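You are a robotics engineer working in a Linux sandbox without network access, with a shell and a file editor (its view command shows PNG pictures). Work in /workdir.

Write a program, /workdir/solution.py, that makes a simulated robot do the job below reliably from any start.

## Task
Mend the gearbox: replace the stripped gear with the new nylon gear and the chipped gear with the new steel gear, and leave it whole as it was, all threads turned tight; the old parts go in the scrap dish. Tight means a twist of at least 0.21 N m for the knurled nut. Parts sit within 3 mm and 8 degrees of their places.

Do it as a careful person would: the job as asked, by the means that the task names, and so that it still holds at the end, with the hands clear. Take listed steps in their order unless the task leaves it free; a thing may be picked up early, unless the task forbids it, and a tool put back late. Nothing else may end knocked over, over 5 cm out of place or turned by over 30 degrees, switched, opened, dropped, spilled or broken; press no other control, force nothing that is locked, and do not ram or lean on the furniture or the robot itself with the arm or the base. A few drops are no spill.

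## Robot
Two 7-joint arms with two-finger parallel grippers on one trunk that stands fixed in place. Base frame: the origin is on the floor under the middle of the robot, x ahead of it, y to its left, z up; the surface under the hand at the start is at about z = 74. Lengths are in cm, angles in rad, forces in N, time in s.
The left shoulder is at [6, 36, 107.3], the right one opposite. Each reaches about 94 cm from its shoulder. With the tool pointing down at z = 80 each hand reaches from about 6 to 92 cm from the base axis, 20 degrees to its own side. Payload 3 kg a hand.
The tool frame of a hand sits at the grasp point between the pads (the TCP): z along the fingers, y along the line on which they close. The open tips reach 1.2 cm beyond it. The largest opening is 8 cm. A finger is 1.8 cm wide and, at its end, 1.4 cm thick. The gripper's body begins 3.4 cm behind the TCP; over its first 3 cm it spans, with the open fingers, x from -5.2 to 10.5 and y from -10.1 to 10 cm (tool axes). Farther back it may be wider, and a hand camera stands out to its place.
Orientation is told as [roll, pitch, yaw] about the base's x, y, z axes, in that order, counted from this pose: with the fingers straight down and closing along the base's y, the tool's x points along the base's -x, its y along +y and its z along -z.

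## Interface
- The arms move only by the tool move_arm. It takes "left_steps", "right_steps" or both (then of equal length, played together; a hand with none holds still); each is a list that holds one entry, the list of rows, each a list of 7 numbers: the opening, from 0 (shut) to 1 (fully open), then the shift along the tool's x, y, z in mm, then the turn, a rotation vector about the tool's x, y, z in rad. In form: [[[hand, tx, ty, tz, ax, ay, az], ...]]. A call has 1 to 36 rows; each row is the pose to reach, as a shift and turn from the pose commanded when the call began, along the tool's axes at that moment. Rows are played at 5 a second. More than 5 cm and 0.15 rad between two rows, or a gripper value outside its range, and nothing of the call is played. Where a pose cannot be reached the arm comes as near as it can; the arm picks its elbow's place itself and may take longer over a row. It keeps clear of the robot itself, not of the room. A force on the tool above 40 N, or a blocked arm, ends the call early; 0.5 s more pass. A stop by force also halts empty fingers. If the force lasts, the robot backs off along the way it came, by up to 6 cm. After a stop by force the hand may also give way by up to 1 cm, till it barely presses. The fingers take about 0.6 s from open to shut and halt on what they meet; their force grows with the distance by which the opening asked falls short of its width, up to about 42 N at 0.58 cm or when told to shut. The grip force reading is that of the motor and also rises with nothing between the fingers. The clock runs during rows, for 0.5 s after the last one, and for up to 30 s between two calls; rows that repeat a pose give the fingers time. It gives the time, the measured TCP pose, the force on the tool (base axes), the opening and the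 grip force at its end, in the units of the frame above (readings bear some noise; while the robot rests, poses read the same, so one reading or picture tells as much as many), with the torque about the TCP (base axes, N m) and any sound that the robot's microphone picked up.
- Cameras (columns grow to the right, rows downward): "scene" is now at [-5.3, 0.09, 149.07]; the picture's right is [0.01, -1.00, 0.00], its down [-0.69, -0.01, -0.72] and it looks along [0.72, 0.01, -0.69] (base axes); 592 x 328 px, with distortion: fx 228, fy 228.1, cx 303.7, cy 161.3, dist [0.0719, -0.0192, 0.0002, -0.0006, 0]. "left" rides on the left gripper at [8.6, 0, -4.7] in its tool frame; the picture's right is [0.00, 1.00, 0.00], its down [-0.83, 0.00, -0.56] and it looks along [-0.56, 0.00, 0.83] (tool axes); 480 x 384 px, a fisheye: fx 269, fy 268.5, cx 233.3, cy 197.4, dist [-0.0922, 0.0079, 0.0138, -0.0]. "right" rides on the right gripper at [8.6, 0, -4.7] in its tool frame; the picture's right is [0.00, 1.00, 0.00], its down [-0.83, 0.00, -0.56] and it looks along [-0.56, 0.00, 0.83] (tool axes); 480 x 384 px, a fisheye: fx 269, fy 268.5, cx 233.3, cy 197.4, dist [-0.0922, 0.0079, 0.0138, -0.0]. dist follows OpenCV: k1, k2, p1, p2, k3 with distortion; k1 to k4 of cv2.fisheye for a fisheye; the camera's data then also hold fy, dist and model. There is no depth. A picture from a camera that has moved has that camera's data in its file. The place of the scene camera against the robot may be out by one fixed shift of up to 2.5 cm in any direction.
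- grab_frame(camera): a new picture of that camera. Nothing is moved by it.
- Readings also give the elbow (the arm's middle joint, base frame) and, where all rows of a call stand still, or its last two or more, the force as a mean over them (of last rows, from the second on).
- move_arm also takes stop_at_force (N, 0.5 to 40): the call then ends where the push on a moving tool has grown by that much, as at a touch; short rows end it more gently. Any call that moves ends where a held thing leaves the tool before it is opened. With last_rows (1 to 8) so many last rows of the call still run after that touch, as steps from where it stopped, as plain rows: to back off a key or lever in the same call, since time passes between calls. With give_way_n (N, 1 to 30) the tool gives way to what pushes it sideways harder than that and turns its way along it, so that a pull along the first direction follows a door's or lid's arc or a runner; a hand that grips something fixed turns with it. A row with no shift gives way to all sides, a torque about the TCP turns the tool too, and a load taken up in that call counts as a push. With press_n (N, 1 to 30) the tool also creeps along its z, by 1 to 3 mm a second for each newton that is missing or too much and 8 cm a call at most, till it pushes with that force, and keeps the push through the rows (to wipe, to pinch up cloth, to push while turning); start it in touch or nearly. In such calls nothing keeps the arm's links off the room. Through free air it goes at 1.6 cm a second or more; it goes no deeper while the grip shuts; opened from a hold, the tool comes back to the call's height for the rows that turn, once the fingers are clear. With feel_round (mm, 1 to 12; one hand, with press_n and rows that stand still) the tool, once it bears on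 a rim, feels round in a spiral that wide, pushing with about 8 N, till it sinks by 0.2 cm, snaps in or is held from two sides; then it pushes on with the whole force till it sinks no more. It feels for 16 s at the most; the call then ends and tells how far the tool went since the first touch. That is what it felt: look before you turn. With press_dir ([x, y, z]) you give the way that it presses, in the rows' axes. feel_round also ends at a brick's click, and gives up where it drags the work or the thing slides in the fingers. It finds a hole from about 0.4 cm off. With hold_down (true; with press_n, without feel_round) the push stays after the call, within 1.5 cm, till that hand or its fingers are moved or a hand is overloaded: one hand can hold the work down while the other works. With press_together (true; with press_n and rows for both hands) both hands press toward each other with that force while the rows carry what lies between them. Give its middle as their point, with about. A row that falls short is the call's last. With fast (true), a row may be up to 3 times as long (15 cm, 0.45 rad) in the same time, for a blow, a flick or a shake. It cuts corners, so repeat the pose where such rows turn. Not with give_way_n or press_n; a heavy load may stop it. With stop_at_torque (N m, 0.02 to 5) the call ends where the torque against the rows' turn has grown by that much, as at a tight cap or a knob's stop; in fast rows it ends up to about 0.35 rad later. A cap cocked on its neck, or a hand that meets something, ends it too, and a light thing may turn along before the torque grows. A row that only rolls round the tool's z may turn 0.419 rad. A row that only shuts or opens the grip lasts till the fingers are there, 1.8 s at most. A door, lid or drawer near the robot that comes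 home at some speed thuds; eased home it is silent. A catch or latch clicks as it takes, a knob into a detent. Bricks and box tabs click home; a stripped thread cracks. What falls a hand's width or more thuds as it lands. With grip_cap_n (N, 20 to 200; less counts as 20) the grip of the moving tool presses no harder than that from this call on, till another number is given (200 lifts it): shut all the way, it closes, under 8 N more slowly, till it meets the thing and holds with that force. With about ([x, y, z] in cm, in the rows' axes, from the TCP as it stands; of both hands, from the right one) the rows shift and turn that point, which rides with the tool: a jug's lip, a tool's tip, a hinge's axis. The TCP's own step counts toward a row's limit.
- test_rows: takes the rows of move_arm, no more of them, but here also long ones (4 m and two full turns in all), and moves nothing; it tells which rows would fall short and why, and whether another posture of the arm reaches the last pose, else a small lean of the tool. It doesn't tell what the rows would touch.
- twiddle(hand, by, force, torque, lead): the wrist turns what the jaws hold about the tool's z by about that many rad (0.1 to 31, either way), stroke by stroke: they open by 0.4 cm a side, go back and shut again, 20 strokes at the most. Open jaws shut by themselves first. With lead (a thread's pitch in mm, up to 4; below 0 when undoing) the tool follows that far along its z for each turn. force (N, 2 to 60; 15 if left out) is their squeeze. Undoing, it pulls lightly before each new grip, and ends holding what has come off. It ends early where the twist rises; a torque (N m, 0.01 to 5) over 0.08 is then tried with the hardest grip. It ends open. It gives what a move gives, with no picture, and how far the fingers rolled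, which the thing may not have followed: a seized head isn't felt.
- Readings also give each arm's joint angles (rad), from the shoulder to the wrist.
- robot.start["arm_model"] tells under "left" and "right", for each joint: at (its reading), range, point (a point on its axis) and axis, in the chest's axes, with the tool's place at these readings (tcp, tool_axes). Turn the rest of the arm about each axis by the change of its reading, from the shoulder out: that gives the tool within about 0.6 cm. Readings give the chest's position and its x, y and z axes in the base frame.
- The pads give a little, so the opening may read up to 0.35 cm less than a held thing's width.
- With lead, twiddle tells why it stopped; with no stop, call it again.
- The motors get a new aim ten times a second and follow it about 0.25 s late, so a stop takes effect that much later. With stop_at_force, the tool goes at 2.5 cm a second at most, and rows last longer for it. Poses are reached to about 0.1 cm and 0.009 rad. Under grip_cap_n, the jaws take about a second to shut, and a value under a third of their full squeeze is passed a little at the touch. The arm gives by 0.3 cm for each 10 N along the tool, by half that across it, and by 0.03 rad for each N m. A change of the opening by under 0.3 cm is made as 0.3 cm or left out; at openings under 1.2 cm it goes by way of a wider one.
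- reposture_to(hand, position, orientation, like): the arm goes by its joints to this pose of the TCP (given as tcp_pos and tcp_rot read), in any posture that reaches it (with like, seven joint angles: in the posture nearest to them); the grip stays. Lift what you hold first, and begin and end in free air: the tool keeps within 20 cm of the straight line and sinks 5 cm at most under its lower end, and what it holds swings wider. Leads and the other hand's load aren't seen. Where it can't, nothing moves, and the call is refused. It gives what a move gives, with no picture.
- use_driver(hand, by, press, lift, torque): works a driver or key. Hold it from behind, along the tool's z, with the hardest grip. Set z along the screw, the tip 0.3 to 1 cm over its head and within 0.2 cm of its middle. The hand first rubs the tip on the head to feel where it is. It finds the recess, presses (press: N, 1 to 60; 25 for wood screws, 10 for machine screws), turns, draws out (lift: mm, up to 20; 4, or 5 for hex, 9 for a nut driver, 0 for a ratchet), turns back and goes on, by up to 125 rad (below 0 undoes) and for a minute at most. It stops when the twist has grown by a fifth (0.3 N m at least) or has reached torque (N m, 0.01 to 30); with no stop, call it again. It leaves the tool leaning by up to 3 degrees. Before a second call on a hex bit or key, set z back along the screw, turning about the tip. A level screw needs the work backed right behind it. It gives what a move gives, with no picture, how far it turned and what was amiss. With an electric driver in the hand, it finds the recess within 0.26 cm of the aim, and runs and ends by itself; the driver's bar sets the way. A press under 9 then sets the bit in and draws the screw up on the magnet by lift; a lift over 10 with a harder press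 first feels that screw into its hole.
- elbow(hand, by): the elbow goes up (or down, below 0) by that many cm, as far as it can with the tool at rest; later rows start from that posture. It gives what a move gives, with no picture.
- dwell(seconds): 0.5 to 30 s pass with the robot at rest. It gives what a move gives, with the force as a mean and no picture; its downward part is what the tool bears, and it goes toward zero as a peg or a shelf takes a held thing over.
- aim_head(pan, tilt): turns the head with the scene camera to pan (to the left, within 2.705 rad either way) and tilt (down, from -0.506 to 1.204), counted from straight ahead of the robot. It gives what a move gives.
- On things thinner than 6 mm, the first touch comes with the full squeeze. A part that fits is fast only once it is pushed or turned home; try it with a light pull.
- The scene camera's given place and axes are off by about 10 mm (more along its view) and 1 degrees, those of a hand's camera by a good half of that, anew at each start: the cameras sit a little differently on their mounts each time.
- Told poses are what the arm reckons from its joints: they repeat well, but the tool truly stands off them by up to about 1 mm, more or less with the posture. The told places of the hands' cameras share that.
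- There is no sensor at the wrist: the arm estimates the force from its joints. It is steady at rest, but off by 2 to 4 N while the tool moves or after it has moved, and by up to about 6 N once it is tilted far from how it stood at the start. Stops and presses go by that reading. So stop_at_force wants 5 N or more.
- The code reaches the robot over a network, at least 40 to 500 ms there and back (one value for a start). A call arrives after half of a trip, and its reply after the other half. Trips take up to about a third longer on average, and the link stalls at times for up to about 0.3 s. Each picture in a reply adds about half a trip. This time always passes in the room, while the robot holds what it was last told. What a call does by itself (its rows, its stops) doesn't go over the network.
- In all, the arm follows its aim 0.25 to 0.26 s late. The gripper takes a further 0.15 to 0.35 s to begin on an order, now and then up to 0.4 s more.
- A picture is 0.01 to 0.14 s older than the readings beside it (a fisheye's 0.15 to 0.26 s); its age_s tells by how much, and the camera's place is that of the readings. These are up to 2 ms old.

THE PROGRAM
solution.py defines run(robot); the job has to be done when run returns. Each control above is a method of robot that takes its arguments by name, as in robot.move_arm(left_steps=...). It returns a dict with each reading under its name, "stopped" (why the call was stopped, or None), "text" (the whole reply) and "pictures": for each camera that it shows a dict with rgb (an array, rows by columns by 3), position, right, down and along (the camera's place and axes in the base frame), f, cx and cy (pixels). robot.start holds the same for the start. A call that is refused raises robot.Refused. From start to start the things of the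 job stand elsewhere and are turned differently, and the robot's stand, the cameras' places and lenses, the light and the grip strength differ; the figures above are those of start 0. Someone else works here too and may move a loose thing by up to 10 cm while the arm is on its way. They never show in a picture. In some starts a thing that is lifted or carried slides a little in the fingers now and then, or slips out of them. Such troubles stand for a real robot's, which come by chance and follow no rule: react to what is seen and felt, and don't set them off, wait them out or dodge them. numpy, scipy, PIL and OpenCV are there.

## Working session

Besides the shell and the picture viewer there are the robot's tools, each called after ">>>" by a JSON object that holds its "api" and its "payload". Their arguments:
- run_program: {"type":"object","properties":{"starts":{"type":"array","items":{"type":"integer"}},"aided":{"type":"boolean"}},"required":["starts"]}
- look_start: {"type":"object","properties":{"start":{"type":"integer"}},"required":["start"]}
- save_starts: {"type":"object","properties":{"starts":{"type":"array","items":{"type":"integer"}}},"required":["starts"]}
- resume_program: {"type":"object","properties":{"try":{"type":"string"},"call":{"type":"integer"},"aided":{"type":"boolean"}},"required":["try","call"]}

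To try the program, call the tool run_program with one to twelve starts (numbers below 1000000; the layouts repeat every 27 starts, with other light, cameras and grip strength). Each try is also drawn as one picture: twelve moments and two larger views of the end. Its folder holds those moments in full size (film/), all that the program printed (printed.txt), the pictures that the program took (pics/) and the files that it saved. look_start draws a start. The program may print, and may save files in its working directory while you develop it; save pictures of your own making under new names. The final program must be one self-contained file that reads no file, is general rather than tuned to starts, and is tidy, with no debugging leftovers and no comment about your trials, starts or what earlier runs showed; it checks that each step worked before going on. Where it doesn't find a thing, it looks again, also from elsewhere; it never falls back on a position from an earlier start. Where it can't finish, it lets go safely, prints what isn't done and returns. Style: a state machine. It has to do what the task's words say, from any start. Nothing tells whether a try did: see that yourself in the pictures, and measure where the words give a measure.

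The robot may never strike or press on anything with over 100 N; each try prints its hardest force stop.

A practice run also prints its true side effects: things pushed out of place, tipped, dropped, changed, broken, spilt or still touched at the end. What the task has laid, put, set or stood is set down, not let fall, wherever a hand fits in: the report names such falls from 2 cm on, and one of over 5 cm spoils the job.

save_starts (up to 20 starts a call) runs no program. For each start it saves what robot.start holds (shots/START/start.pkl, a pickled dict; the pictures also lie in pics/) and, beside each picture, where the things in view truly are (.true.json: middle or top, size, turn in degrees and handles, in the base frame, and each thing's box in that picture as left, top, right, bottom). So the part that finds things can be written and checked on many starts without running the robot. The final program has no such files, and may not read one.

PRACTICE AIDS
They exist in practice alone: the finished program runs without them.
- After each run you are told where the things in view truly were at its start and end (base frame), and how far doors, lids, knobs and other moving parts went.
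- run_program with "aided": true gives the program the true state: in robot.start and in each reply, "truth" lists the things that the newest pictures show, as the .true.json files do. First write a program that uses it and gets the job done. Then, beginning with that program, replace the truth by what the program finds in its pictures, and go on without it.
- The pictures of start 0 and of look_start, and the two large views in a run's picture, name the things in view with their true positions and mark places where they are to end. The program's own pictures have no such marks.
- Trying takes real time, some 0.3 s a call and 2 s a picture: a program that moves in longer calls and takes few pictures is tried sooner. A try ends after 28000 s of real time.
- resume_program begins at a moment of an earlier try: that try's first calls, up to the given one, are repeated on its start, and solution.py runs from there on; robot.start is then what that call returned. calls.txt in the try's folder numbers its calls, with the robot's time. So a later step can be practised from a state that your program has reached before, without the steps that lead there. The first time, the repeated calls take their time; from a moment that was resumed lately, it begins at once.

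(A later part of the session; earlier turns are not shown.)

```bash
cd /workdir; sed -n 1,400p src/p5_job.py
```

```text
from p4_scene import *  #DEV

# ---------------------------------------------------------------- handling

EASY_STRETCH = 77.5
LOOK_HEIGHT = 10.0
YAWS = np.linspace(-WRIST_RANGE, WRIST_RANGE, 41)
# Far views: x, y (towards the hand's own side), z and yaw.
FAR_VIEWS = [(54, 22, 114, 0.0), (62, 4, 112, -0.4), (42, 26, 110, 0.3), (66, 26, 110, 0.0)]
# Views for calibrating a camera: height over the grip and turn off the bearing.
NEAR_VIEWS = [(13.0, 0.0), (9.0, 0.9), (9.0, -0.9), (4.5, 0.0)]
LEAST_SCORE = 0.4
LEAST_LYING_SCORE = 0.25
UPRIGHT_TILT = 0.25
# With the TCP LEANING_HOLD above the table, the hand can pitch from GRASP_LEAN to SET_LEAN.
LEANING_HOLD = 1.7
GRASP_LEAN = -0.43
SET_LEAN = 0.93
LEANING_HEIGHT = 6.5


class Handler:
    """Looks at things, picks them up and puts them down, with whichever hand reaches."""

    def __init__(self, robot, scene):
        self.scene = scene
        self.hands = [Hand(robot, "left"), Hand(robot, "right")]

    # -- moving about

    def travel(self, hand, aim):
        """Go to a pose, passing low over what lies between."""
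        way = [hand.pose] + steps_between(hand.pose, aim, 2.5)
        blocks, roofs = carried_blocks(hand), self.scene.roofs()
        lowest = TABLE + 3.0 - min(block.foot for block in blocks) if hand.load else TABLE + 14.5
        heights = np.array([max(clear_height(blocks, pose, roofs, 4.0) + 1.5, lowest) for pose in way])
        heights[[0, -1]] = np.maximum(heights[[0, -1]], [hand.pose[2], aim[2]])
        rows = np.arange(len(way))
        heights = (heights - 1.5 * np.abs(rows[:, None] - rows)).max(1)
        hand.follow([raised(pose, z - pose[2]) for pose, z in zip(way, heights)] + [aim])
        if aim[2] > TABLE + 15.0:
            hand.straighten_elbow()

    def go_home(self, hand):
        if np.abs(hand.pose - hand.home).max() > 1.0:
            self.travel(hand, hand.home)

    def use(self, hand):
        """Get the other hand out of the way."""
        for other in self.hands:
            if other is not hand:
                self.go_home(other)
        return hand

    def nearest_hand(self, *poses):
        return min(self.hands, key=lambda hand: max(hand.stretch(pose) for pose in poses))

    def serves(self, hand, pose, slack=0.0):
        return hand.stretch(pose) <= max(EASY_STRETCH, self.nearest_hand(pose).stretch(pose)) + slack

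    def viewpoint(self, hand, point, height, yaw):
        """A pose over a point, drawn back as far as reach and tall things ask."""
        pose = upright(*point[:2], point[2] + height, yaw)
        back = upright(*(hand.shoulder[:2] * [1.0, 0.7] - pose[:2]), 0.0)
        back /= np.linalg.norm(back)

        def cost(view):
            return (100.0 * max(0.0, 0.7 - hand.spare_reach(view)) + 5.0 * max(0.0, -1.0 - self.scene.leeway(view))
                    + apart(view, pose))

        return min((pose + back * k for k in np.arange(0.0, 30.0, 0.5)), key=cost)

    # -- looking

    def survey(self, things):
        """Look over the table from one place after another till the things are found."""
        missing = list(things)
        for x, y, z, yaw in FAR_VIEWS:
            pictures = []
            for hand in self.hands:
                if not hand.load:
                    for view in (upright(x, y * hand.sign, z, yaw * hand.sign), hand.home):
                        self.travel(self.use(hand), view)
                        pictures.append(hand.picture())
            missing = [thing for thing in missing if not self.scene.spot(thing, pictures, WORK_CENTRE, WORK_RADIUS)]
            if not missing:
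                for picture in pictures:
                    self.scene.map_table(picture)
                return
        raise Setback("can't find the " + " and the ".join(thing.name for thing in missing))

    def grip_point(self, thing):
        """The point of a thing over which a hand hovers to look at it."""
        height = thing.hold if isinstance(thing, Part) else height_of(thing.shape)
        return raised(thing.pose, height)

    def clear_picture(self, hand):
        picture = hand.picture()
        if hand.load:
            self.measure_grip(hand, picture)
            picture.hide(hand.load.shape, hand.load.pose, border=5)
        return picture

    def view(self, hand, thing, height, yaw=None):
        """A picture from above a thing."""
        yaw = hand.bearing(thing.pose) if yaw is None else yaw
        self.travel(hand, self.viewpoint(hand, self.grip_point(thing), height, yaw))
        return self.clear_picture(hand)

    def look_at(self, hand, thing, yaw=None, height=LOOK_HEIGHT):
        """Find a thing's exact place from close above it; gives the picture."""
        for _ in range(4):
            before = thing.pose
            picture = self.view(hand, thing, height, yaw)
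            if not self.scene.track(thing, picture):
                self.look_round(hand, thing)
            elif not hand.load and not hand.calibrated_on & {thing, self.scene.case} and (
                    thing is self.scene.case or not hand.calibrated_on):
                self.calibrate_on(hand, thing)
            elif apart(before, thing.pose) < 1.5:
                return picture
            if not self.serves(hand, thing.pose, slack=1.5) and thing is not self.scene.dish:
                raise Setback(f"the {thing.name} has moved out of reach")
        raise Setback(f"can't get a steady look at the {thing.name}")

    def look_round(self, hand, thing):
        """Look for a thing that isn't where it was, first from higher up."""
        for forward, turn in ((5.0, 0.0), (0.0, 0.8), (0.0, -0.8)):
            point = upright(*thing.pose[:2], TABLE) + upright(forward, 0.0, 0.0)
            self.travel(hand, self.viewpoint(hand, point, 30.0, hand.bearing(point) + turn))
            if self.scene.spot(thing, [self.clear_picture(hand)], thing.pose, 22.0):
                return
        self.survey([thing])
        self.use(hand)

    def keen_hand(self, part):
        """A hand that reaches a part, with its camera calibrated."""
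        able = [hand for hand in self.hands if self.serves(hand, part.pose)]
        hand = self.use(min(able, key=lambda hand: (not hand.calibrated_on, hand.stretch(part.pose))))
        if not hand.calibrated_on:
            standing = [thing for thing in self.scene.known(but=[part]) if thing.base is None]
            self.look_at(hand, min(standing, key=lambda thing: hand.stretch(thing.pose)))
        return hand

    def find_astray(self, part):
        """See where and how a part has come to lie."""
        scene = self.scene
        hand = self.keen_hand(part)
        hand.opening = FULL_OPENING
        last, seat = upright(*part.pose[:2], TABLE + STUD.top), compose(scene.case.pose, part.seat)
        for turn in (0.0, 0.8, -0.8):
            self.travel(hand, self.viewpoint(hand, last, 8.0, hand.bearing(last) + turn))
            picture = hand.picture()
            rise = scene.rise_on_pin(part, picture, part.entry - part.seat[2]) if apart(last, seat) < 5.0 else None
            if rise is not None:
                part.rest_on(scene.case, raised(seat, rise))
                return
            if any(self.examine(hand, part, point) for point in scene.sightings(part, picture, last)):
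                return
        if apart(last, seat) < 1.0:
            part.rest_on(scene.case, raised(seat, part.rest))
            return
        self.look_round(hand, part)
        if not self.examine(self.keen_hand(part), part, part.pose):
            raise Setback(f"can't make out how the {part.name} lies")

    def examine(self, hand, part, point):
        """Look from three sides for a part that lies in any way at a point. Tells whether it is there."""
        scene = self.scene
        if not is_round(part.shape):
            part.rest_on(None, upright(*point[:3], part.pose[5]))
            return scene.spot(part, [self.view(hand, part, LOOK_HEIGHT)], point, 10.0)
        pictures = []
        for turn in (0.9, -0.9, 0.0):
            self.travel(hand, self.viewpoint(hand, point, LOOK_HEIGHT + 2.0, hand.bearing(point) + turn))
            pictures.append(hand.picture())
        score, pose = fit_lying(part.shape, part.colour, point, pictures, 1.8)
        if score < LEAST_LYING_SCORE:
            return False
        if pose[3] < UPRIGHT_TILT and abs(pose[2] - point[2]) < 0.7:
            pose = upright(*pose[:2], point[2])
        part.rest_on(scene.dish if scene.in_dish(to_base(pose, hub_of(part.shape))) else None, pose)
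        return True

    def calibrate_on(self, hand, thing):
        """Learn how a camera sits on its mount by looking at a thing from several sides."""
        pictures = []
        for height, turn in NEAR_VIEWS:
            self.travel(hand, self.viewpoint(hand, self.grip_point(thing), height, hand.bearing(thing.pose) + turn))
            pictures.append(hand.picture())
        mount = hand.camera.mount
        pose = calibrate(thing.shape, thing.pose, pictures)
        if min(support(thing.shape, pose, picture) for picture in pictures) < LEAST_SUPPORT:
            hand.camera.mount = mount
            return
        thing.rest_on(thing.base, upright(*pose[:2], thing.pose[2], pose[5]))
        hand.calibrated_on.add(thing)

    def measure_grip(self, hand, picture):
        """Notice if the load has slid down between the fingers."""
        part = hand.load
        rise, score = best_rise(part.shape, raised(part.pose, hand.sighting_error), picture, -1.5, 0.8)
        if abs(rise) > 0.17 and score > LEAST_SCORE:
            part.place = raised(part.place, rise)

    # -- choosing how and where

    def choose_yaw(self, hand, part, pose, base):
        """The yaw at which a hand best gets at a part that is, or is to be, at a pose."""
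        scene = self.scene
        roofs = scene.roofs(but=[part])
        blocks = gripper_blocks(part.width + FINGER_ROOM)

        def cost(yaw):
            grasp = upright(*pose[:2], pose[2] + part.hold, yaw)
            total = abs(yaw - hand.bearing(pose)) + 0.5 * max(0.0, 3.0 - scene.leeway(grasp))
            across = abs(wrap(yaw - scene.case.pose[5]))
            if part is scene.cover:
                total += 3.0 * abs(math.cos(yaw - pose[5])) + 10.0 * (abs(
                    wrap(yaw + scene.case.pose[5] - pose[5] - hand.bearing(scene.case.pose))) > WRIST_RANGE - 0.1)
            elif base is scene.case and part is not scene.nut:
                # Only at these angles do the finger links and the palm pass the stud and the other gear.
                total += 100.0 * (abs(across - math.pi / 4) > 0.15 and across < 2.4)
            if base is not scene.case:
                total += sum(weight * (clear_height(blocks, grasp, roofs, margin) > grasp[2] - 0.3)
                             for margin, weight in ((0.0, 100.0), (0.5, 3.0), (1.5, 1.0)))
            return total

        return min(hand.bearing(pose) + YAWS, key=cost)

    def free_spot(self, part, hands, towards=None, room=None, within=True):
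        """A place on the table for a part, near to it and in easy reach of the hands."""
        scene = self.scene
        block = part.shape.blocks[0]
        radius = math.hypot(block.half_x, block.half_y)
        room = room or 9.0 + 0.4 * radius
        free = scene.room_on_table(but=[part])
        cost = apart(scene.grid, part.pose) + 8.0 * np.maximum(0.0, room - free) + 1000.0 * (free < radius + 1.5)
        cost += 100.0 * np.logical_not(within)
        if towards is not None:
            cost += apart(scene.grid, towards)
        for hand in self.hands:
            if hand in hands:
                stretch = apart(scene.grid, hand.shoulder)
                cost += 8.0 * (np.maximum(0.0, stretch - 68.0) + np.maximum(0.0, 38.0 - stretch))
            if hands != [hand]:
                cost += 8.0 * np.maximum(0.0, 30.0 - apart(scene.grid, hand.home))
        for other in scene.known(but=[part]):
            if other.base is None and other is not scene.dish:
                cost += 8.0 * np.maximum(0.0, 13.0 - apart(scene.grid, other.pose))
        centre = upright(*scene.grid.reshape(-1, 2)[cost.argmin()], TABLE, part.pose[5])
        return compose(centre, upright(-block.x, -block.y, 0.0))

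    def dish_spot(self, hand, part):
        """A place on the dish's floor that is clear of its walls and of what lies in it."""
        dish = self.scene.dish
        grid = at_height(square_grid((0, 0), 8.0, 0.25).reshape(-1, 2), DISH_FLOOR)
        room = -plan_distance(DISH.blocks[0], grid) - 0.3
        others = [other for other in self.scene.known(but=[part]) if other.base is dish]
        for other in others:
            room = np.minimum(room, apart(grid, other.place) - other.shape.blocks[0].radius)
        points = to_base(dish.pose, grid)
        merit = 10.0 * np.minimum(room - part.shape.blocks[0].radius, 1.1) - 0.05 * apart(points, hand.shoulder)
        if not others:
            merit += np.abs(grid[:, 1]) - np.abs(grid[:, 0])
        return upright(*points[merit.argmax()])

    # -- picking and placing

    def reach_for(self, hand, part):
        """Bring the open fingers round a part."""
        scene = self.scene
        landmark = scene.case if part.base is scene.case else part
        hand.opening = FULL_OPENING
        self.look_at(hand, landmark, self.choose_yaw(hand, part, part.pose, part.base))
        grasp = upright(*self.grip_point(part)[:3], self.choose_yaw(hand, part, part.pose, part.base))
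        if hand.spare_reach(grasp) < 0.0:
            raise Setback(f"the {part.name} is out of reach")
        hand.opening = part.width + FINGER_ROOM
        self.travel(hand, raised(grasp, 4.0))
        hand.settle(raised(grasp, height_of(part.shape) - part.hold + 2.0))
        if hand.probe(grasp, force=8) > 0.35:
            raise Setback(f"something is in the way at the {part.name}")

    def pick(self, hand, part):
        self.reach_for(hand, part)
        pose = part.pose
        hand.set_opening(0.0)
        if abs(hand.gap - part.width) > 0.4:
            raise Setback(f"the fingers missed the {part.name}")
        self.lift(hand, part, pose)

    def lift(self, hand, part, pose):
        """Draw a part that the fingers hold straight up, off its pin if it is on one."""
        on_pin = part.base is self.scene.case
        hand.take(part, pose)
        part.place[1] = 0.0
        hand.sighting_error = best_rise(part.shape, part.pose, hand.picture(), -0.5, 0.5)[0]
        self.draw_off(hand, on_pin)

    def draw_off(self, hand, on_pin=True):
        part = hand.load
        rise = max(1.5, on_pin * (TABLE + part.entry + 0.5 - part.pose[2]))
        if hand.probe(raised(hand.pose, rise), force=25) > 0.8:
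            raise Setback(f"the {part.name} is stuck")

    def set_down(self, hand, pose, base):
        """Stand the load on the table or in the dish."""
        part = hand.load
        yaw = self.carrying_yaw(hand, pose, base)
        self.travel(hand, hand.pose_for(raised(pose, 3.0), yaw))
        self.measure_grip(hand, hand.picture())
        hand.settle(hand.pose_for(raised(pose, 1.0), yaw))
        hand.probe(hand.pose_for(raised(pose, -1.0), yaw), force=6)
        if part.pose[2] > pose[2] + 0.6:
            raise Setback(f"something is in the way under the {part.name}")
        hand.release(base, upright(*part.pose[:2], pose[2], part.pose[5]))

    def carrying_yaw(self, hand, pose, base):
        if is_round(hand.load.shape):
            return self.choose_yaw(hand, hand.load, pose, base)
        bearing = hand.bearing(pose)
        return bearing + wrap(pose[5] - hand.load.place[5] - bearing)

    def thread_on(self, hand):
        """Slide the load down its pin; tells how far it stays above its seat."""
        part, case = hand.load, self.scene.case
        yaw = self.carrying_yaw(hand, compose(case.pose, part.seat), case)
        self.look_at(hand, case, yaw, height=STUD.top + 2.5 - part.place[2] - height_of(case.shape))
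        seat = compose(case.pose, part.seat)
        yaw = self.carrying_yaw(hand, seat, case)
        self.travel(hand, hand.pose_for(raised(seat, STUD.top + 1.5 - part.seat[2]), yaw))
        hand.settle(hand.pose_for(raised(seat, part.entry + 0.6 - part.seat[2]), yaw))
        for attempt in range(4):
            proud = part.pose[2] - seat[2]
            if attempt == 0:
                hand.probe(raised(hand.pose, -proud - 0.8), force=7)
            elif part.pose[2] > TABLE + part.entry - 0.3:
                hand.feel_down()
            else:
                hand.wiggle_down(0.05 if part is self.scene.cover else 0.15, 8 * attempt)
            if part.pose[2] - seat[2] < part.rest + 0.2:
                break
        return part.pose[2] - seat[2] - part.rest

    def turn_over(self, part):
        """Carry a round part to a free spot, turning it as far towards upright as the hand can lean."""
        hand = self.keen_hand(part)
        width = 2 * part.shape.blocks[0].radius
        hand.opening = min(width + FINGER_ROOM + 0.3, FULL_OPENING)
        grasp, lean = self.choose_turning_grasp(hand, part)
        self.lean_over(hand, grasp)
        if hand.probe(grasp, force=8) > 0.5:
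            raise Setback(f"something is in the way at the {part.name}")
        hand.set_opening(0.0)
        if abs(hand.gap - width) > 0.6:
            raise Setback(f"the fingers missed the {part.name}")
        hand.take(part, part.pose)
        self.draw_off(hand, on_pin=False)
        above = self.lean_over(hand, self.choose_turning_spot(hand, lean))
        hand.let_go()
        hand.follow([above, upright(*above[:3], above[5])])

    def lean_over(self, hand, pose):
        """Go above a leaning pose and lean there; gives the pose reached."""
        above = raised(pose, LEANING_HEIGHT)
        self.travel(hand, upright(*above[:3], above[5]))
        hand.straighten_elbow()
        hand.settle(above)
        return above

    def can_lean(self, hand, pose):
        above = raised(pose, LEANING_HEIGHT)
        return hand.reaches([upright(*above[:3], above[5]), above, raised(pose, -1.0)])

    def choose_turning_grasp(self, hand, part):
        """The grasp across a part's widest disc that turns it farthest, and the lean at which to set it down."""
        scene = self.scene
        tilt, heading = part.pose[3], part.pose[5]
        hub = to_base(part.pose, hub_of(part.shape))
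        hub[2] = max(hub[2], to_base(part.pose, roof_of(part.shape))[:, 2].min() + LEANING_HOLD)
        blocks, roofs = gripper_blocks(hand.opening), scene.roofs(but=[part])
        bearing = hand.bearing(hub)
        if math.sin(tilt) < UPRIGHT_TILT:
            ways = [(yaw, tilt) for yaw in bearing + YAWS[::2]]
        else:
            ways = [(bearing + wrap(heading + side * math.pi / 2 - bearing), tilt * (side > 0)) for side in (1, -1)]
        options = [(np.array([*hub, 0.0, pitch, yaw]), min(pitch + turn, SET_LEAN))
                   for yaw, turn in ways for pitch in (GRASP_LEAN, 0.0) if abs(yaw - bearing) < WRIST_LIMIT]

        def cost(option):
            grasp, lean = option
            return (grasp[4] - lean + 0.1 * abs(grasp[5] - bearing) + 0.01 * abs(grasp[4])
                    + sum(weight * fouls(blocks, grasp, roofs, margin) for margin, weight in ((0, 100), (0.7, 3)))
                    + 0.5 * max(0.0, 3.0 - scene.leeway(grasp)))

        for option in sorted(options, key=cost):
            if self.can_lean(hand, option[0]):
                return option
        raise Setback(f"can't get a grip on the {part.name} as it lies")
```

```bash
cd /workdir; sed -n 400,700p src/p5_job.py; cat src/devtail.py; cat build.py
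```

```text
        raise Setback(f"can't get a grip on the {part.name} as it lies")

    def choose_turning_spot(self, hand, lean):
        """Where to set the load down leaning: on the hand's own side, with the elbow swung away from walls."""
        x, y = np.moveaxis(self.scene.grid, -1, 0)
        spot = self.free_spot(hand.load, [hand], room=16.0, within=(x > 45.0) & (abs(hand.sign * y - 16.0) < 16.0))
        blocks, roofs = gripper_blocks(hand.gap + FINGER_ROOM), self.scene.roofs()
        bearing = hand.bearing(spot)
        self.travel(hand, upright(*spot[:2], TABLE + LEANING_HOLD + LEANING_HEIGHT, bearing - hand.sign * 0.8))

        def cost(pose):
            regrasp = np.r_[pose[:4], GRASP_LEAN, pose[5]]
            return (abs(abs(pose[5] - bearing) - 1.2) + 100.0 * fouls(blocks, pose, roofs, 2.0)
                    + 10.0 * fouls(blocks, regrasp, roofs, 1.0))

        poses = [np.array([*spot[:2], TABLE + LEANING_HOLD, 0.0, lean, bearing - hand.sign * turn])
                 for turn in np.linspace(0.0, WRIST_LIMIT, 12)]
        return next((pose for pose in sorted(poses, key=cost) if self.can_lean(hand, pose)),
                    upright(*poses[0][:3], bearing))

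    def fetch(self, part, base):
        """Pick a part up and give the hand that holds it, or pass it on over the table and give None."""
        scene = self.scene
        goal = base.pose if base else part.pose
        hand = part.base if isinstance(part.base, Hand) else None
        if hand is None:
            able = [hand for hand in self.hands if self.serves(hand, part.pose) and self.serves(hand, goal)]
            hand = self.use(min(able or self.hands, key=lambda hand: max(
                hand.stretch(part.pose), hand.stretch(goal) * bool(able))))
            if able and base is scene.case:
                self.look_at(hand, base)
            self.pick(hand, part)
        if base is None or self.serves(hand, goal, slack=1.5):
            return hand
        self.set_down(hand, self.free_spot(part, self.hands, goal), None)
        return None


# ---------------------------------------------------------------- the job

STROKE = 2.9
LEAD = 0.03  # cm for each rad: a little more than the thread's, to keep the nut on it
THREAD_STROKES = 13
MOST_STROKES = 20
TURNING_HOLD = 2.05  # the TCP's height over the nut's seat: the pads cover the nut all along its thread
STOP_TORQUE = 0.33
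TIGHT_TORQUE = 0.25
SEAT_TOLERANCE = 0.45
MOST_TURNS = 5
MOST_SETBACKS = 6


class State(Enum):
    SURVEY = auto()
    REMOVE_NUT = auto()
    REMOVE_COVER = auto()
    SCRAP_CHIPPED_GEAR = auto()
    SCRAP_STRIPPED_GEAR = auto()
    FIT_NYLON_GEAR = auto()
    FIT_STEEL_GEAR = auto()
    FIT_COVER = auto()
    START_NUT = auto()
    TIGHTEN_NUT = auto()
    INSPECT = auto()
    DONE = auto()


class Job:
    """The state machine. Each state's method does its step, checks it and gives the next state."""

    def __init__(self, robot):
        self.scene = Scene()
        self.handler = Handler(robot, self.scene)

    def run(self):
        state, setbacks = State.SURVEY, Counter()
        while state is not State.DONE and setbacks[state] < MOST_SETBACKS:
            try:
                self.recover()
                state = getattr(self, state.name.lower())()
            except Setback as setback:
                print(f"{state.name}: {setback}")
                setbacks[state] += 1
        self.finish()
        if state is State.DONE:
            print("The gearbox is mended.")
        else:
            print("Not done:", ", ".join(step.name for step in State if state.value <= step.value < State.DONE.value))

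    def recover(self):
        """After a setback, free the fingers, find what has gone astray and stand it up."""
        scene, handler = self.scene, self.handler
        for hand in handler.hands:
            if hand.load and hand.load.astray:
                hand.let_go()
            elif not hand.load and not hand.opening:
                hand.back_off()
        for part in scene.parts:
            for _ in range(MOST_TURNS):
                if part.astray:
                    handler.find_astray(part)
                    scrapped = part.base is scene.dish and part in (scene.chipped, scene.stripped)
                    standing = abs(part.pose[3]) < UPRIGHT_TILT and part.pose[2] < TABLE + 1.0
                    part.astray = not (part.base is scene.case or scrapped or standing)
                if not part.astray:
                    break
                handler.turn_over(part)
            else:
                raise Setback(f"the {part.name} won't stand")

    def finish(self):
        """Set down whatever is held and take the hands clear."""
        for hand in sorted(self.handler.hands, key=lambda hand: hand.pose[2]):
            for attempt in range(4):
                try:
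                    if hand.load and attempt < 2:
                        self.park(hand)
                    elif hand.load:
                        hand.let_go()
                    elif not hand.opening:
                        hand.back_off()
                    self.handler.go_home(hand)
                    break
                except Setback as setback:
                    print(f"clearing up: {setback}")

    def park(self, hand):
        self.handler.set_down(hand, self.handler.free_spot(hand.load, [hand]), None)

    def survey(self):
        scene = self.scene
        self.handler.survey([scene.case, scene.dish, scene.steel, scene.nylon])
        return State.REMOVE_NUT

    def grip_nut(self, hand, yaw):
        """Open the fingers that are round the nut, wind the wrist to a yaw and grip again."""
        nut = self.scene.nut
        hand.set_opening(nut.width + FINGER_ROOM)
        hand.roll_to(yaw)
        hand.settle(upright(*nut.pose[:2], TABLE + nut.seat[2] + TURNING_HOLD, yaw))
        hand.set_opening(0.0)
        if abs(hand.gap - nut.width) > 0.4:
            raise Setback("the fingers missed the nut")

    def turn_nut(self, hand, yaw, **options):
        """Turn the gripped nut, following its thread. Tells why it was stopped, or None."""
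        angle = yaw - hand.pose[5]
        return hand.play(steps_between(hand.pose, hand.pose + upright(0, 0, LEAD * angle, angle)), **options)

    def twist_on_nut(self, hand):
        """Turn the nut on in small steps and give the highest twist it takes, against the open hand's reading.

        On a tight nut the pads slip from one knurl to the next, so the steps span more than a knurl.
        """
        nut = self.scene.nut
        self.grip_nut(hand, hand.bearing(nut.pose))
        twists = []
        for _ in range(12):
            self.turn_nut(hand, hand.pose[5] - 0.06)
            twists.append(hand.twist(5))
        hand.set_opening(nut.width + FINGER_ROOM)
        return max(twists) - hand.twist(3)

    def remove_nut(self):
        scene, nut = self.scene, self.scene.nut
        if nut.base is scene.case:
            hand = self.handler.use(self.handler.nearest_hand(nut.pose))
            self.handler.reach_for(hand, nut)
            bearing = hand.bearing(nut.pose)
            for _ in range(MOST_STROKES):
                self.grip_nut(hand, bearing - STROKE / 2)
                self.turn_nut(hand, bearing + STROKE / 2)
                height = hand.pose[2]
                if hand.probe(raised(hand.pose, 0.7), force=8) < 0.3:
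                    break
            else:
                raise Setback("the nut doesn't come off")
            nut.place = raised(nut.seat, nut.rest + hand.pose[2] - height)
            self.handler.lift(hand, nut, nut.pose)
        if isinstance(nut.base, Hand):
            self.park(nut.base)
        return State.REMOVE_COVER

    def remove_cover(self):
        cover = self.scene.cover
        if cover.base is not None:
            self.park(self.handler.fetch(cover, None))
        return State.SCRAP_CHIPPED_GEAR

    def scrap(self, gear):
        handler, dish = self.handler, self.scene.dish
        while gear.base is not dish:
            hand = handler.fetch(gear, dish)
            if hand:
                handler.look_at(hand, dish, height=14.0)
                handler.set_down(hand, handler.dish_spot(hand, gear), dish)
                if not self.scene.track(dish, handler.view(hand, dish, 14.0)) or not self.lies_in_dish(hand, gear):
                    raise Setback(f"the {gear.name} isn't in the dish")

    def lies_in_dish(self, hand, gear):
        """Check by looking that a gear is where it was put."""
        gear.astray = not self.scene.spot(gear, [self.handler.view(hand, gear, LOOK_HEIGHT)], gear.pose, 10.0)
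        return not gear.astray and gear.base is self.scene.dish

    def scrap_chipped_gear(self):
        self.scrap(self.scene.chipped)
        return State.SCRAP_STRIPPED_GEAR

    def scrap_stripped_gear(self):
        self.scrap(self.scene.stripped)
        return State.FIT_NYLON_GEAR

    def fit(self, part):
        case = self.scene.case
        while part.base is not case or part.place[2] > part.seat[2] + part.rest + SEAT_TOLERANCE:
            hand = self.handler.fetch(part, case)
            if hand:
                proud = self.handler.thread_on(hand)
                if abs(proud) > SEAT_TOLERANCE:
                    self.handler.draw_off(hand)
                    self.park(hand)
                    part.astray = True
                    raise Setback(f"the {part.name} stopped {proud:+.1f} cm off its seat")
                hand.release(case, compose(case.pose, raised(part.seat, part.rest)))
                if not self.sits(hand, part, part.rest):
                    part.astray = True
                    raise Setback(f"the {part.name} isn't seen on its seat")

    def sits(self, hand, part, rise):
        """Check by looking that a part is no higher than that above its seat."""
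        for turn in (0.0, 0.8, -0.8):
            picture = self.handler.look_at(hand, self.scene.case, hand.bearing(self.scene.case.pose) + turn)
            seen = self.scene.rise_on_pin(part, picture, rise + 1.0)
            if seen is not None and seen < rise + 0.3:
                return True
        return False

    def fit_nylon_gear(self):
        self.fit(self.scene.nylon)
        return State.FIT_STEEL_GEAR

    def fit_steel_gear(self):
        self.fit(self.scene.steel)
        return State.FIT_COVER

    def fit_cover(self):
        self.fit(self.scene.cover)
        return State.START_NUT

    def start_nut(self):
        self.fit(self.scene.nut)
        return State.TIGHTEN_NUT

    def tighten_nut(self):
        nut = self.scene.nut
        hand = self.handler.use(self.handler.nearest_hand(nut.pose))
        self.handler.reach_for(hand, nut)
        bearing = hand.bearing(nut.pose)
        for stroke in range(MOST_STROKES):
            self.grip_nut(hand, bearing + STROKE / 2)
            stopped = self.turn_nut(hand, bearing - STROKE / 2, stop_at_torque=STOP_TORQUE)
            if stopped or stroke >= THREAD_STROKES:
                twist = self.twist_on_nut(hand)
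                if twist > TIGHT_TORQUE:
                    print(f"The nut has taken a twist of {twist:.2f} N m.")
                    nut.place = nut.seat
                    hand.back_off()
                    return State.INSPECT
        raise Setback("the nut doesn't get tight")

    def inspect(self):
        scene, handler = self.scene, self.handler
        if not self.sits(handler.use(handler.nearest_hand(scene.case.pose)), scene.nut, 0.0):
            raise Setback("the nut isn't down on the cover")
        hand = handler.use(handler.nearest_hand(scene.dish.pose))
        handler.look_at(hand, scene.dish)
        for gear in (scene.chipped, scene.stripped):
            if not self.lies_in_dish(hand, gear):
                self.recover()
                self.scrap(gear)
        return State.DONE


def run(robot):
    Job(robot).run()


# ======== development hooks (not part of the final program)
import pickle as _pk, time as _time, functools as _ft, traceback as _tb
np.set_printoptions(precision=2, suppress=True, linewidth=200)
_LOG = open('log.txt', 'w', buffering=1)
_S = dict(n=0, depth=0, truth={}, clock=0, pic=0)
_NAMES = {'gear case': 'gear case', 'cover': 'gearbox cover'}
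def _log(*a): print('  ' * _S['depth'], *a, file=_LOG)
def _true(thing):
    t = _S['truth'].get(_NAMES.get(thing.name, thing.name))
    if not t or 'centre' not in t: return None
    y = np.radians(t['yaw']); R = np.array([[np.cos(y), -np.sin(y)], [np.sin(y), np.cos(y)]]); c = np.array(t['centre'][:2])
    if thing.name == 'gear case': c = c - R @ [-7.653, 0.79]
    if thing.name == 'cover': c = c - R @ [-1.9, 0.3]
    return np.r_[c, t['foot_top_z'][0], np.radians(t['tilt']), 0, y]
def _cmp(thing):
    if thing.place is None: return f'{thing.name} missing'
    q = thing.pose; t = _true(thing); s = f'{thing.name} on {getattr(thing.base, "name", getattr(thing.base, "side", None))} {q}'
    if t is not None:
        s += f' ERR {q[:3] - t[:3]} tilt {t[3]:.2f}' + ('' if is_round(thing.shape) else f' yaw {wrap(q[5] - t[5]):.3f}')
    return s
class _Proxy:
    def __init__(s, r): s._r = r; s.start = r.start; s.Refused = r.Refused
    def __getattr__(s, name):
        def f(**kw):
            try: res = getattr(s._r, name)(**kw)
            except s._r.Refused as e: _log('REFUSED', name, e); raise
            _S['n'] += 1; _S['clock'] = res.get('clock', _S['clock'])
            for t in res.get('truth') or []: _S['truth'][t['name']] = t
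            if name == 'grab_frame': _S['last'] = res; return res
            if name == 'dwell': return res
            h = kw.get('hand') or ('left' if 'left_steps' in kw else 'right')
            extra = '|'.join(l for l in res['text'].split('\n') if not l.startswith(('left_', 'right_', 'left j', 'right j', 'stops so', 'chest', 'head', 'clock')))
            opts = {k: (len(v[0]) if k.endswith('steps') else v) for k, v in kw.items() if k != 'hand'}
            if h + '_tcp_pos' in res:
                _log(f"#{_S['n']} {res['clock']}", name[:4], opts, res[h + '_tcp_pos'], res[h + '_tcp_rot'], 'F', res[h + '_ft_force'], 'Tz', res[h + '_ft_torque'][2], 'g', res[h + '_finger_gap'], res[h + '_finger_force'], 'E', [round(x) for x in res[h + '_elbow']], extra[:330])
            else: _log(name, extra[:300])
            return res
        return f
def _wrap(cls, name, show=True):
    orig = getattr(cls, name)
    @_ft.wraps(orig)
    def f(self, *a, **k):
        args = [getattr(x, 'name', getattr(x, 'side', x)) for x in a if not isinstance(x, (Picture, list))]
        if show: _log('>', name, *args); _S['depth'] += 1
        try: out = orig(self, *a, **k)
        finally: _S['depth'] -= show
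        things = [x for x in a if isinstance(x, Thing)] or [x.load for x in a if isinstance(x, Hand) and x.load and name == 'measure_grip']
        if name in ('spot', 'track', 'calibrate_on', 'measure_grip'):
            pics = [x for x in a if isinstance(x, Picture)] or next((x for x in a if isinstance(x, list)), [])
            for t in things:
                _log('=', name, out, _cmp(t), 'sup', [round(support(t.shape, t.pose, p), 2) for p in pics if t.place is not None], t.place if name == 'measure_grip' else a[0].camera.mount * [1, 1, 1, 100, 100, 100] if name == 'calibrate_on' else '')
        elif out is not None and not isinstance(out, Picture): _log('=', name, getattr(out, 'side', out))
        return out
    setattr(cls, name, f)
for _n in ('spot', 'track', 'rise_on_pin'): _wrap(Scene, _n, False)
_wrap(Job, 'twist_on_nut', False); _wrap(Hand, 'twist', False)
for _n in ('measure_grip', 'choose_yaw', 'free_spot', 'dish_spot'): _wrap(Handler, _n, False)
for _n in ('survey', 'look_at', 'look_round', 'calibrate_on', 'pick', 'reach_for', 'lift', 'set_down', 'thread_on', 'find_astray', 'examine', 'turn_over', 'choose_turning_grasp'):
    if hasattr(Handler, _n): _wrap(Handler, _n)
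for _s in State:
    if hasattr(Job, _s.name.lower()): _wrap(Job, _s.name.lower())
_fl = fit_lying
def fit_lying(*a):
    out = _fl(*a); _log('= fit_lying', round(out[0], 2), out[1]); return out
_pic = Hand.picture
def _picture(self):
    p = _pic(self); _S['pic'] += 1
    d = dict(p.lens); d.update(tool=p.tool, gap=self.gap, mount=self.camera.mount, tint=self.camera.table_tint, truth=_S['last'].get('truth'), load=self.load and (self.load.name, self.load.place))
    _pk.dump(d, open(f"v{_S['pic']:03d}.pkl", 'wb')); _log(f"#{_S['n']} picture v{_S['pic']:03d}", self.side)
    return p
Hand.picture = _picture
_init = Setback.__init__
def _setback(self, msg): _log('SETBACK', msg); Exception.__init__(self, msg)
Setback.__init__ = _setback
def _hooked(_run):
    def run(robot):
        try: _run(_Proxy(robot))
        except Exception:
            _log(_tb.format_exc()); raise
    return run
import sys,glob,re
parts=[''.join(l for l in open(f) if '#DEV' not in l).strip('\n') for f in sorted(glob.glob('/workdir/src/p*.py'))]
text='\n\n\n'.join(parts)+'\n'
if 'dev' in sys.argv: text+=open('/workdir/src/devtail.py').read()
for f in sys.argv[2:]: text+=open(f).read()
if 'dev' in sys.argv: text+='\nrun = _hooked(run)\n'
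open('/workdir/solution.py','w').write(text)
compile(text,'solution.py','exec'); print(len(text.split('\n')),'lines')
```

```bash
cd /workdir; sed 's#/workdir/src/#/workdir/src_034/#g' build.py > /tmp/build034.py; python3 /tmp/build034.py; tail -5 solution.py
```

```text
1610 lines
        return State.DONE


def run(robot):
    Job(robot).run()
```

>>> {"api": "run_program", "payload": {"starts": [100,101,102,103,104,105]}}

```text
start 100: the program ran to its end; ended at 950 s after 580 calls; force stops 0; side effects: none; picture: runs/037_start100/film.png
truly, at the start (base frame, cm): gear case middle [75.4, -3.3, 79.6], turned -75.0 degrees; nylon gear middle [57.8, 12.5, 75.9], turned -54.0 degrees; steel gear middle [62.0, 24.0, 75.4], turned -90.0 degrees; gearbox cover middle [76.4, -9.0, 81.2], turned -75.0 degrees; knurled nut middle [76.6, -10.9, 84.7], turned -75.0 degrees; scrap top [55.9, -1.0, 74.4], turned 104.0 degrees; scrap dish middle [55.9, -1.0, 75.1], turned 104.0 degrees
truly, at the end (base frame, cm): gear case middle [75.4, -3.4, 79.6], turned -76.0 degrees; steel gear middle [76.6, -11.0, 80.1], turned 157.0 degrees; gearbox cover middle [76.4, -9.1, 81.2], turned -75.0 degrees; knurled nut middle [76.6, -11.0, 85.0], turned 52.0 degrees; stripped gear middle [59.3, -2.4, 76.3], turned -105.0 degrees; chipped gear middle [52.7, -1.8, 75.8], turned -11.0 degrees; scrap top [55.9, -1.0, 74.4], turned 104.0 degrees
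The nut has taken a twist of 0.33 N m.
The gearbox is mended.

start 101: the program ran to its end; ended at 905 s after 508 calls; force stops 0; side effects: none; picture: runs/037_start101/film.png
truly, at the start (base frame, cm): gear case middle [68.5, 25.1, 79.6], turned -99.0 degrees; nylon gear middle [46.9, 27.6, 75.9], turned -87.0 degrees; steel gear middle [66.0, 44.6, 75.4], turned -104.0 degrees; gearbox cover middle [67.1, 19.5, 81.2], turned -99.0 degrees; knurled nut middle [66.5, 17.7, 84.7], turned -99.0 degrees; scrap top [63.0, -18.0, 74.4], turned -90.0 degrees; scrap dish middle [63.0, -18.0, 75.1], turned -90.0 degrees
truly, at the end (base frame, cm): gear case middle [68.5, 25.1, 79.6], turned -100.0 degrees; gearbox cover middle [67.1, 19.4, 81.2], turned -100.0 degrees; knurled nut middle [66.4, 17.7, 84.7], turned -49.0 degrees; stripped gear middle [66.0, -15.8, 76.3], turned -91.0 degrees; chipped gear middle [59.7, -18.1, 75.8], turned -97.0 degrees; scrap top [63.0, -18.0, 74.4], turned -90.0 degrees; scrap dish middle [63.0, -18.0, 75.1], turned -90.0 degrees
The nut has taken a twist of 0.31 N m.
The gearbox is mended.

start 102: the program ran to its end; ended at 998 s after 523 calls; force stops 0; side effects: none; picture: runs/037_start102/film.png
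truly, at the start (base frame, cm): gear case middle [69.8, -11.0, 79.6], turned -130.0 degrees; nylon gear middle [55.8, 12.3, 75.9], turned -121.0 degrees; steel gear middle [71.2, 23.5, 75.4], turned -93.0 degrees; gearbox cover middle [65.7, -15.1, 81.2], turned -130.0 degrees; knurled nut middle [64.3, -16.3, 84.7], turned -130.0 degrees; scrap top [63.0, -33.0, 74.4], turned -90.0 degrees; scrap dish middle [63.0, -33.0, 75.1], turned -90.0 degrees
truly, at the end (base frame, cm): gear case middle [69.8, -11.0, 79.6], turned -130.0 degrees; nylon gear middle [67.2, -12.9, 78.9], turned -145.0 degrees; steel gear middle [64.3, -16.4, 80.1], turned -153.0 degrees; gearbox cover middle [65.7, -15.1, 81.2], turned -130.0 degrees; knurled nut middle [64.2, -16.3, 84.7], turned -76.0 degrees; stripped gear middle [66.3, -35.2, 76.3], turned -150.0 degrees; chipped gear middle [59.8, -33.1, 75.8], turned -145.0 degrees; scrap top [63.0, -33.0, 74.4], turned -90.0 degrees; scrap dish middle [63.0, -33.0, 75.1], turned -90.0 degrees
The nut has taken a twist of 0.40 N m.
The gearbox is mended.

start 103: the program ran to its end; ended at 837 s after 433 calls; force stops 0; side effects: none; picture: runs/037_start103/film.png
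truly, at the start (base frame, cm): gear case middle [72.9, 4.8, 79.6], turned -88.0 degrees; nylon gear middle [44.7, 4.4, 75.9], turned -125.0 degrees; steel gear middle [68.4, 13.7, 75.4], turned -86.0 degrees; gearbox cover middle [72.6, -0.9, 81.2], turned -88.0 degrees; knurled nut middle [72.3, -2.8, 84.7], turned -88.0 degrees; scrap top [64.3, -22.9, 74.4], turned 110.0 degrees; scrap dish middle [64.3, -22.9, 75.1], turned 110.0 degrees
truly, at the end (base frame, cm): gear case middle [72.8, 4.7, 79.6], turned -90.0 degrees; nylon gear middle [72.1, 1.6, 78.9], turned -122.0 degrees; steel gear middle [72.1, -2.9, 80.1], turned -108.0 degrees; gearbox cover middle [72.4, -1.0, 81.2], turned -90.0 degrees; knurled nut middle [72.1, -2.9, 84.7], turned -39.0 degrees; stripped gear middle [66.6, -19.6, 76.3], turned -120.0 degrees; chipped gear middle [61.3, -24.0, 75.8], turned -127.0 degrees; scrap top [64.3, -22.9, 74.4], turned 110.0 degrees; scrap dish middle [64.3, -22.9, 75.1], turned 110.0 degrees
The nut has taken a twist of 0.26 N m.
The gearbox is mended.

start 104: the program ran to its end; ended at 808 s after 428 calls; force stops 0; side effects: none; picture: runs/037_start104/film.png
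truly, at the start (base frame, cm): gear case middle [64.0, -5.8, 79.6], turned -136.0 degrees; nylon gear middle [51.6, 15.3, 75.9], turned -97.0 degrees; steel gear middle [68.6, 28.5, 75.4], turned -93.0 degrees; gearbox cover middle [59.5, -9.4, 81.2], turned -136.0 degrees; knurled nut middle [57.9, -10.5, 84.7], turned -136.0 degrees; scrap top [68.0, -28.0, 74.4], turned -90.0 degrees; scrap dish middle [68.0, -28.0, 75.1], turned -90.0 degrees
truly, at the end (base frame, cm): gear case middle [64.0, -5.8, 79.6], turned -137.0 degrees; nylon gear middle [61.2, -7.4, 78.9], turned -118.0 degrees; steel gear middle [57.9, -10.5, 80.1], turned -83.0 degrees; gearbox cover middle [59.5, -9.4, 81.2], turned -137.0 degrees; knurled nut middle [57.9, -10.5, 84.7], turned -77.0 degrees; stripped gear middle [71.0, -30.3, 76.3], turned -160.0 degrees; chipped gear middle [64.7, -28.0, 75.8], turned -156.0 degrees; scrap top [68.0, -28.0, 74.4], turned -90.0 degrees; scrap dish middle [68.0, -28.0, 75.1], turned -90.0 degrees
The nut has taken a twist of 0.38 N m.
The gearbox is mended.

start 105: the program ran to its end; ended at 333 s after 177 calls; force stops 0; side effects: none; picture: runs/037_start105/film.png
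truly, at the start (base frame, cm): gear case middle [60.9, -12.8, 79.6], turned -38.0 degrees; nylon gear middle [49.6, 11.3, 75.9], turned -70.0 degrees; steel gear middle [56.5, 23.3, 75.4], turned -90.0 degrees; gearbox cover middle [65.2, -16.7, 81.2], turned -38.0 degrees; knurled nut middle [66.5, -18.1, 84.7], turned -38.0 degrees; scrap top [63.0, -33.0, 74.4], turned -90.0 degrees; scrap dish middle [63.0, -33.0, 75.1], turned -90.0 degrees; leaflet middle [86.1, 2.8, 87.3], turned -90.0 degrees
truly, at the end (base frame, cm): gear case middle [60.8, -12.9, 79.6], turned -38.0 degrees; nylon gear middle [49.6, 11.3, 75.9], turned -70.0 degrees; steel gear middle [56.5, 23.3, 75.4], turned -90.0 degrees; gearbox cover middle [65.1, -16.8, 81.2], turned -38.0 degrees; knurled nut middle [66.8, -14.1, 83.0], turned -131.0 degrees; scrap top [63.0, -33.0, 74.4], turned -90.0 degrees; scrap dish middle [63.0, -33.0, 75.1], turned -90.0 degrees
REMOVE_NUT: the fingers missed the nut
REMOVE_NUT: the fingers missed the nut
REMOVE_NUT: the fingers missed the nut
REMOVE_NUT: the fingers missed the nut
REMOVE_NUT: the fingers missed the nut
REMOVE_NUT: the fingers missed the nut
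Not done: REMOVE_NUT, REMOVE_COVER, SCRAP_CHIPPED_GEAR, SCRAP_STRIPPED_GEAR, FIT_NYLON_GEAR, FIT_STEEL_GEAR, FIT_COVER, START_NUT, TIGHTEN_NUT, INSPECT
```

```bash
cd /workdir; ls runs/037_start100 runs/037_start100/film; cat runs/037_start100/printed.txt; tail -120 runs/037_start100/calls.txt | cut -c1-200
```

```text
runs/037_start100:
calls.txt
film
film.png
pics
printed.txt
solution.py

runs/037_start100/film:
00_0s.png
01_50s.png
02_77s.png
03_118s.png
04_173s.png
05_243s.png
06_305s.png
07_423s.png
08_583s.png
09_757s.png
10_846s.png
11_950s.png
The nut has taken a twist of 0.33 N m.
The gearbox is mended.
461 772.4 s dwell
462 773.6 s dwell
463 774.8 s dwell
464 776.0 s move_arm
465 778.1 s move_arm
466 779.2 s move_arm
467 780.7 s move_arm
468 788.2 s move_arm
469 789.6 s move_arm
470 792.1 s move_arm
471 793.2 s move_arm
472 794.9 s move_arm
473 802.3 s move_arm
474 804.0 s move_arm
475 806.5 s move_arm
476 807.5 s move_arm
477 808.6 s move_arm
478 810.3 s move_arm
479 817.4 s move_arm
480 819.1 s move_arm
481 821.5 s move_arm
482 822.6 s move_arm
483 824.3 s move_arm
484 829.8 s move_arm
485 831.4 s move_arm
486 833.9 s move_arm
487 835.0 s move_arm
488 837.2 s move_arm
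489 840.4 s move_arm
490 841.9 s move_arm
491 843.1 s move_arm
492 844.2 s move_arm
493 845.9 s move_arm
494 846.8 s move_arm
495 847.9 s dwell
496 849.1 s dwell
497 850.3 s dwell
498 851.4 s dwell
499 852.6 s dwell
500 853.5 s move_arm
501 854.7 s dwell
502 855.8 s dwell
503 857.0 s dwell
504 858.2 s dwell
505 859.4 s dwell
506 860.2 s move_arm
507 861.4 s dwell
508 862.6 s dwell
509 863.8 s dwell
510 864.9 s dwell
511 866.1 s dwell
512 867.0 s move_arm
513 868.2 s dwell
514 869.3 s dwell
515 870.5 s dwell
516 871.7 s dwell
517 872.9 s dwell
518 873.7 s move_arm
519 874.9 s dwell
520 876.1 s dwell
521 877.2 s dwell
522 878.4 s dwell
523 879.6 s dwell
524 880.5 s move_arm
525 881.6 s dwell
526 882.8 s dwell
527 884.0 s dwell
528 885.2 s dwell
529 886.3 s dwell
530 887.2 s move_arm
531 888.4 s dwell
532 889.6 s dwell
533 890.7 s dwell
534 891.9 s dwell
535 893.1 s dwell
536 894.0 s move_arm
537 895.1 s dwell
538 896.3 s dwell
539 897.5 s dwell
540 898.6 s dwell
541 899.8 s dwell
542 900.7 s move_arm
543 901.9 s dwell
544 903.0 s dwell
545 904.2 s dwell
546 905.4 s dwell
547 906.6 s dwell
548 907.4 s move_arm
549 908.6 s dwell
550 909.8 s dwell
551 911.0 s dwell
552 912.1 s dwell
553 913.3 s dwell
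554 914.2 s move_arm
555 915.4 s dwell
556 916.5 s dwell
557 917.7 s dwell
558 918.9 s dwell
559 920.0 s dwell
560 920.9 s move_arm
561 922.1 s dwell
562 923.3 s dwell
563 924.4 s dwell
564 925.6 s dwell
565 926.8 s dwell
566 928.5 s move_arm
567 929.6 s dwell
568 930.8 s dwell
569 932.0 s dwell
570 933.6 s move_arm
571 934.9 s move_arm
572 937.0 s move_arm
573 937.2 s grab_frame
574 940.6 s move_arm
575 940.8 s grab_frame
576 942.7 s move_arm
577 942.8 s grab_frame
578 944.9 s move_arm
579 945.1 s grab_frame
580 949.7 s move_arm
```

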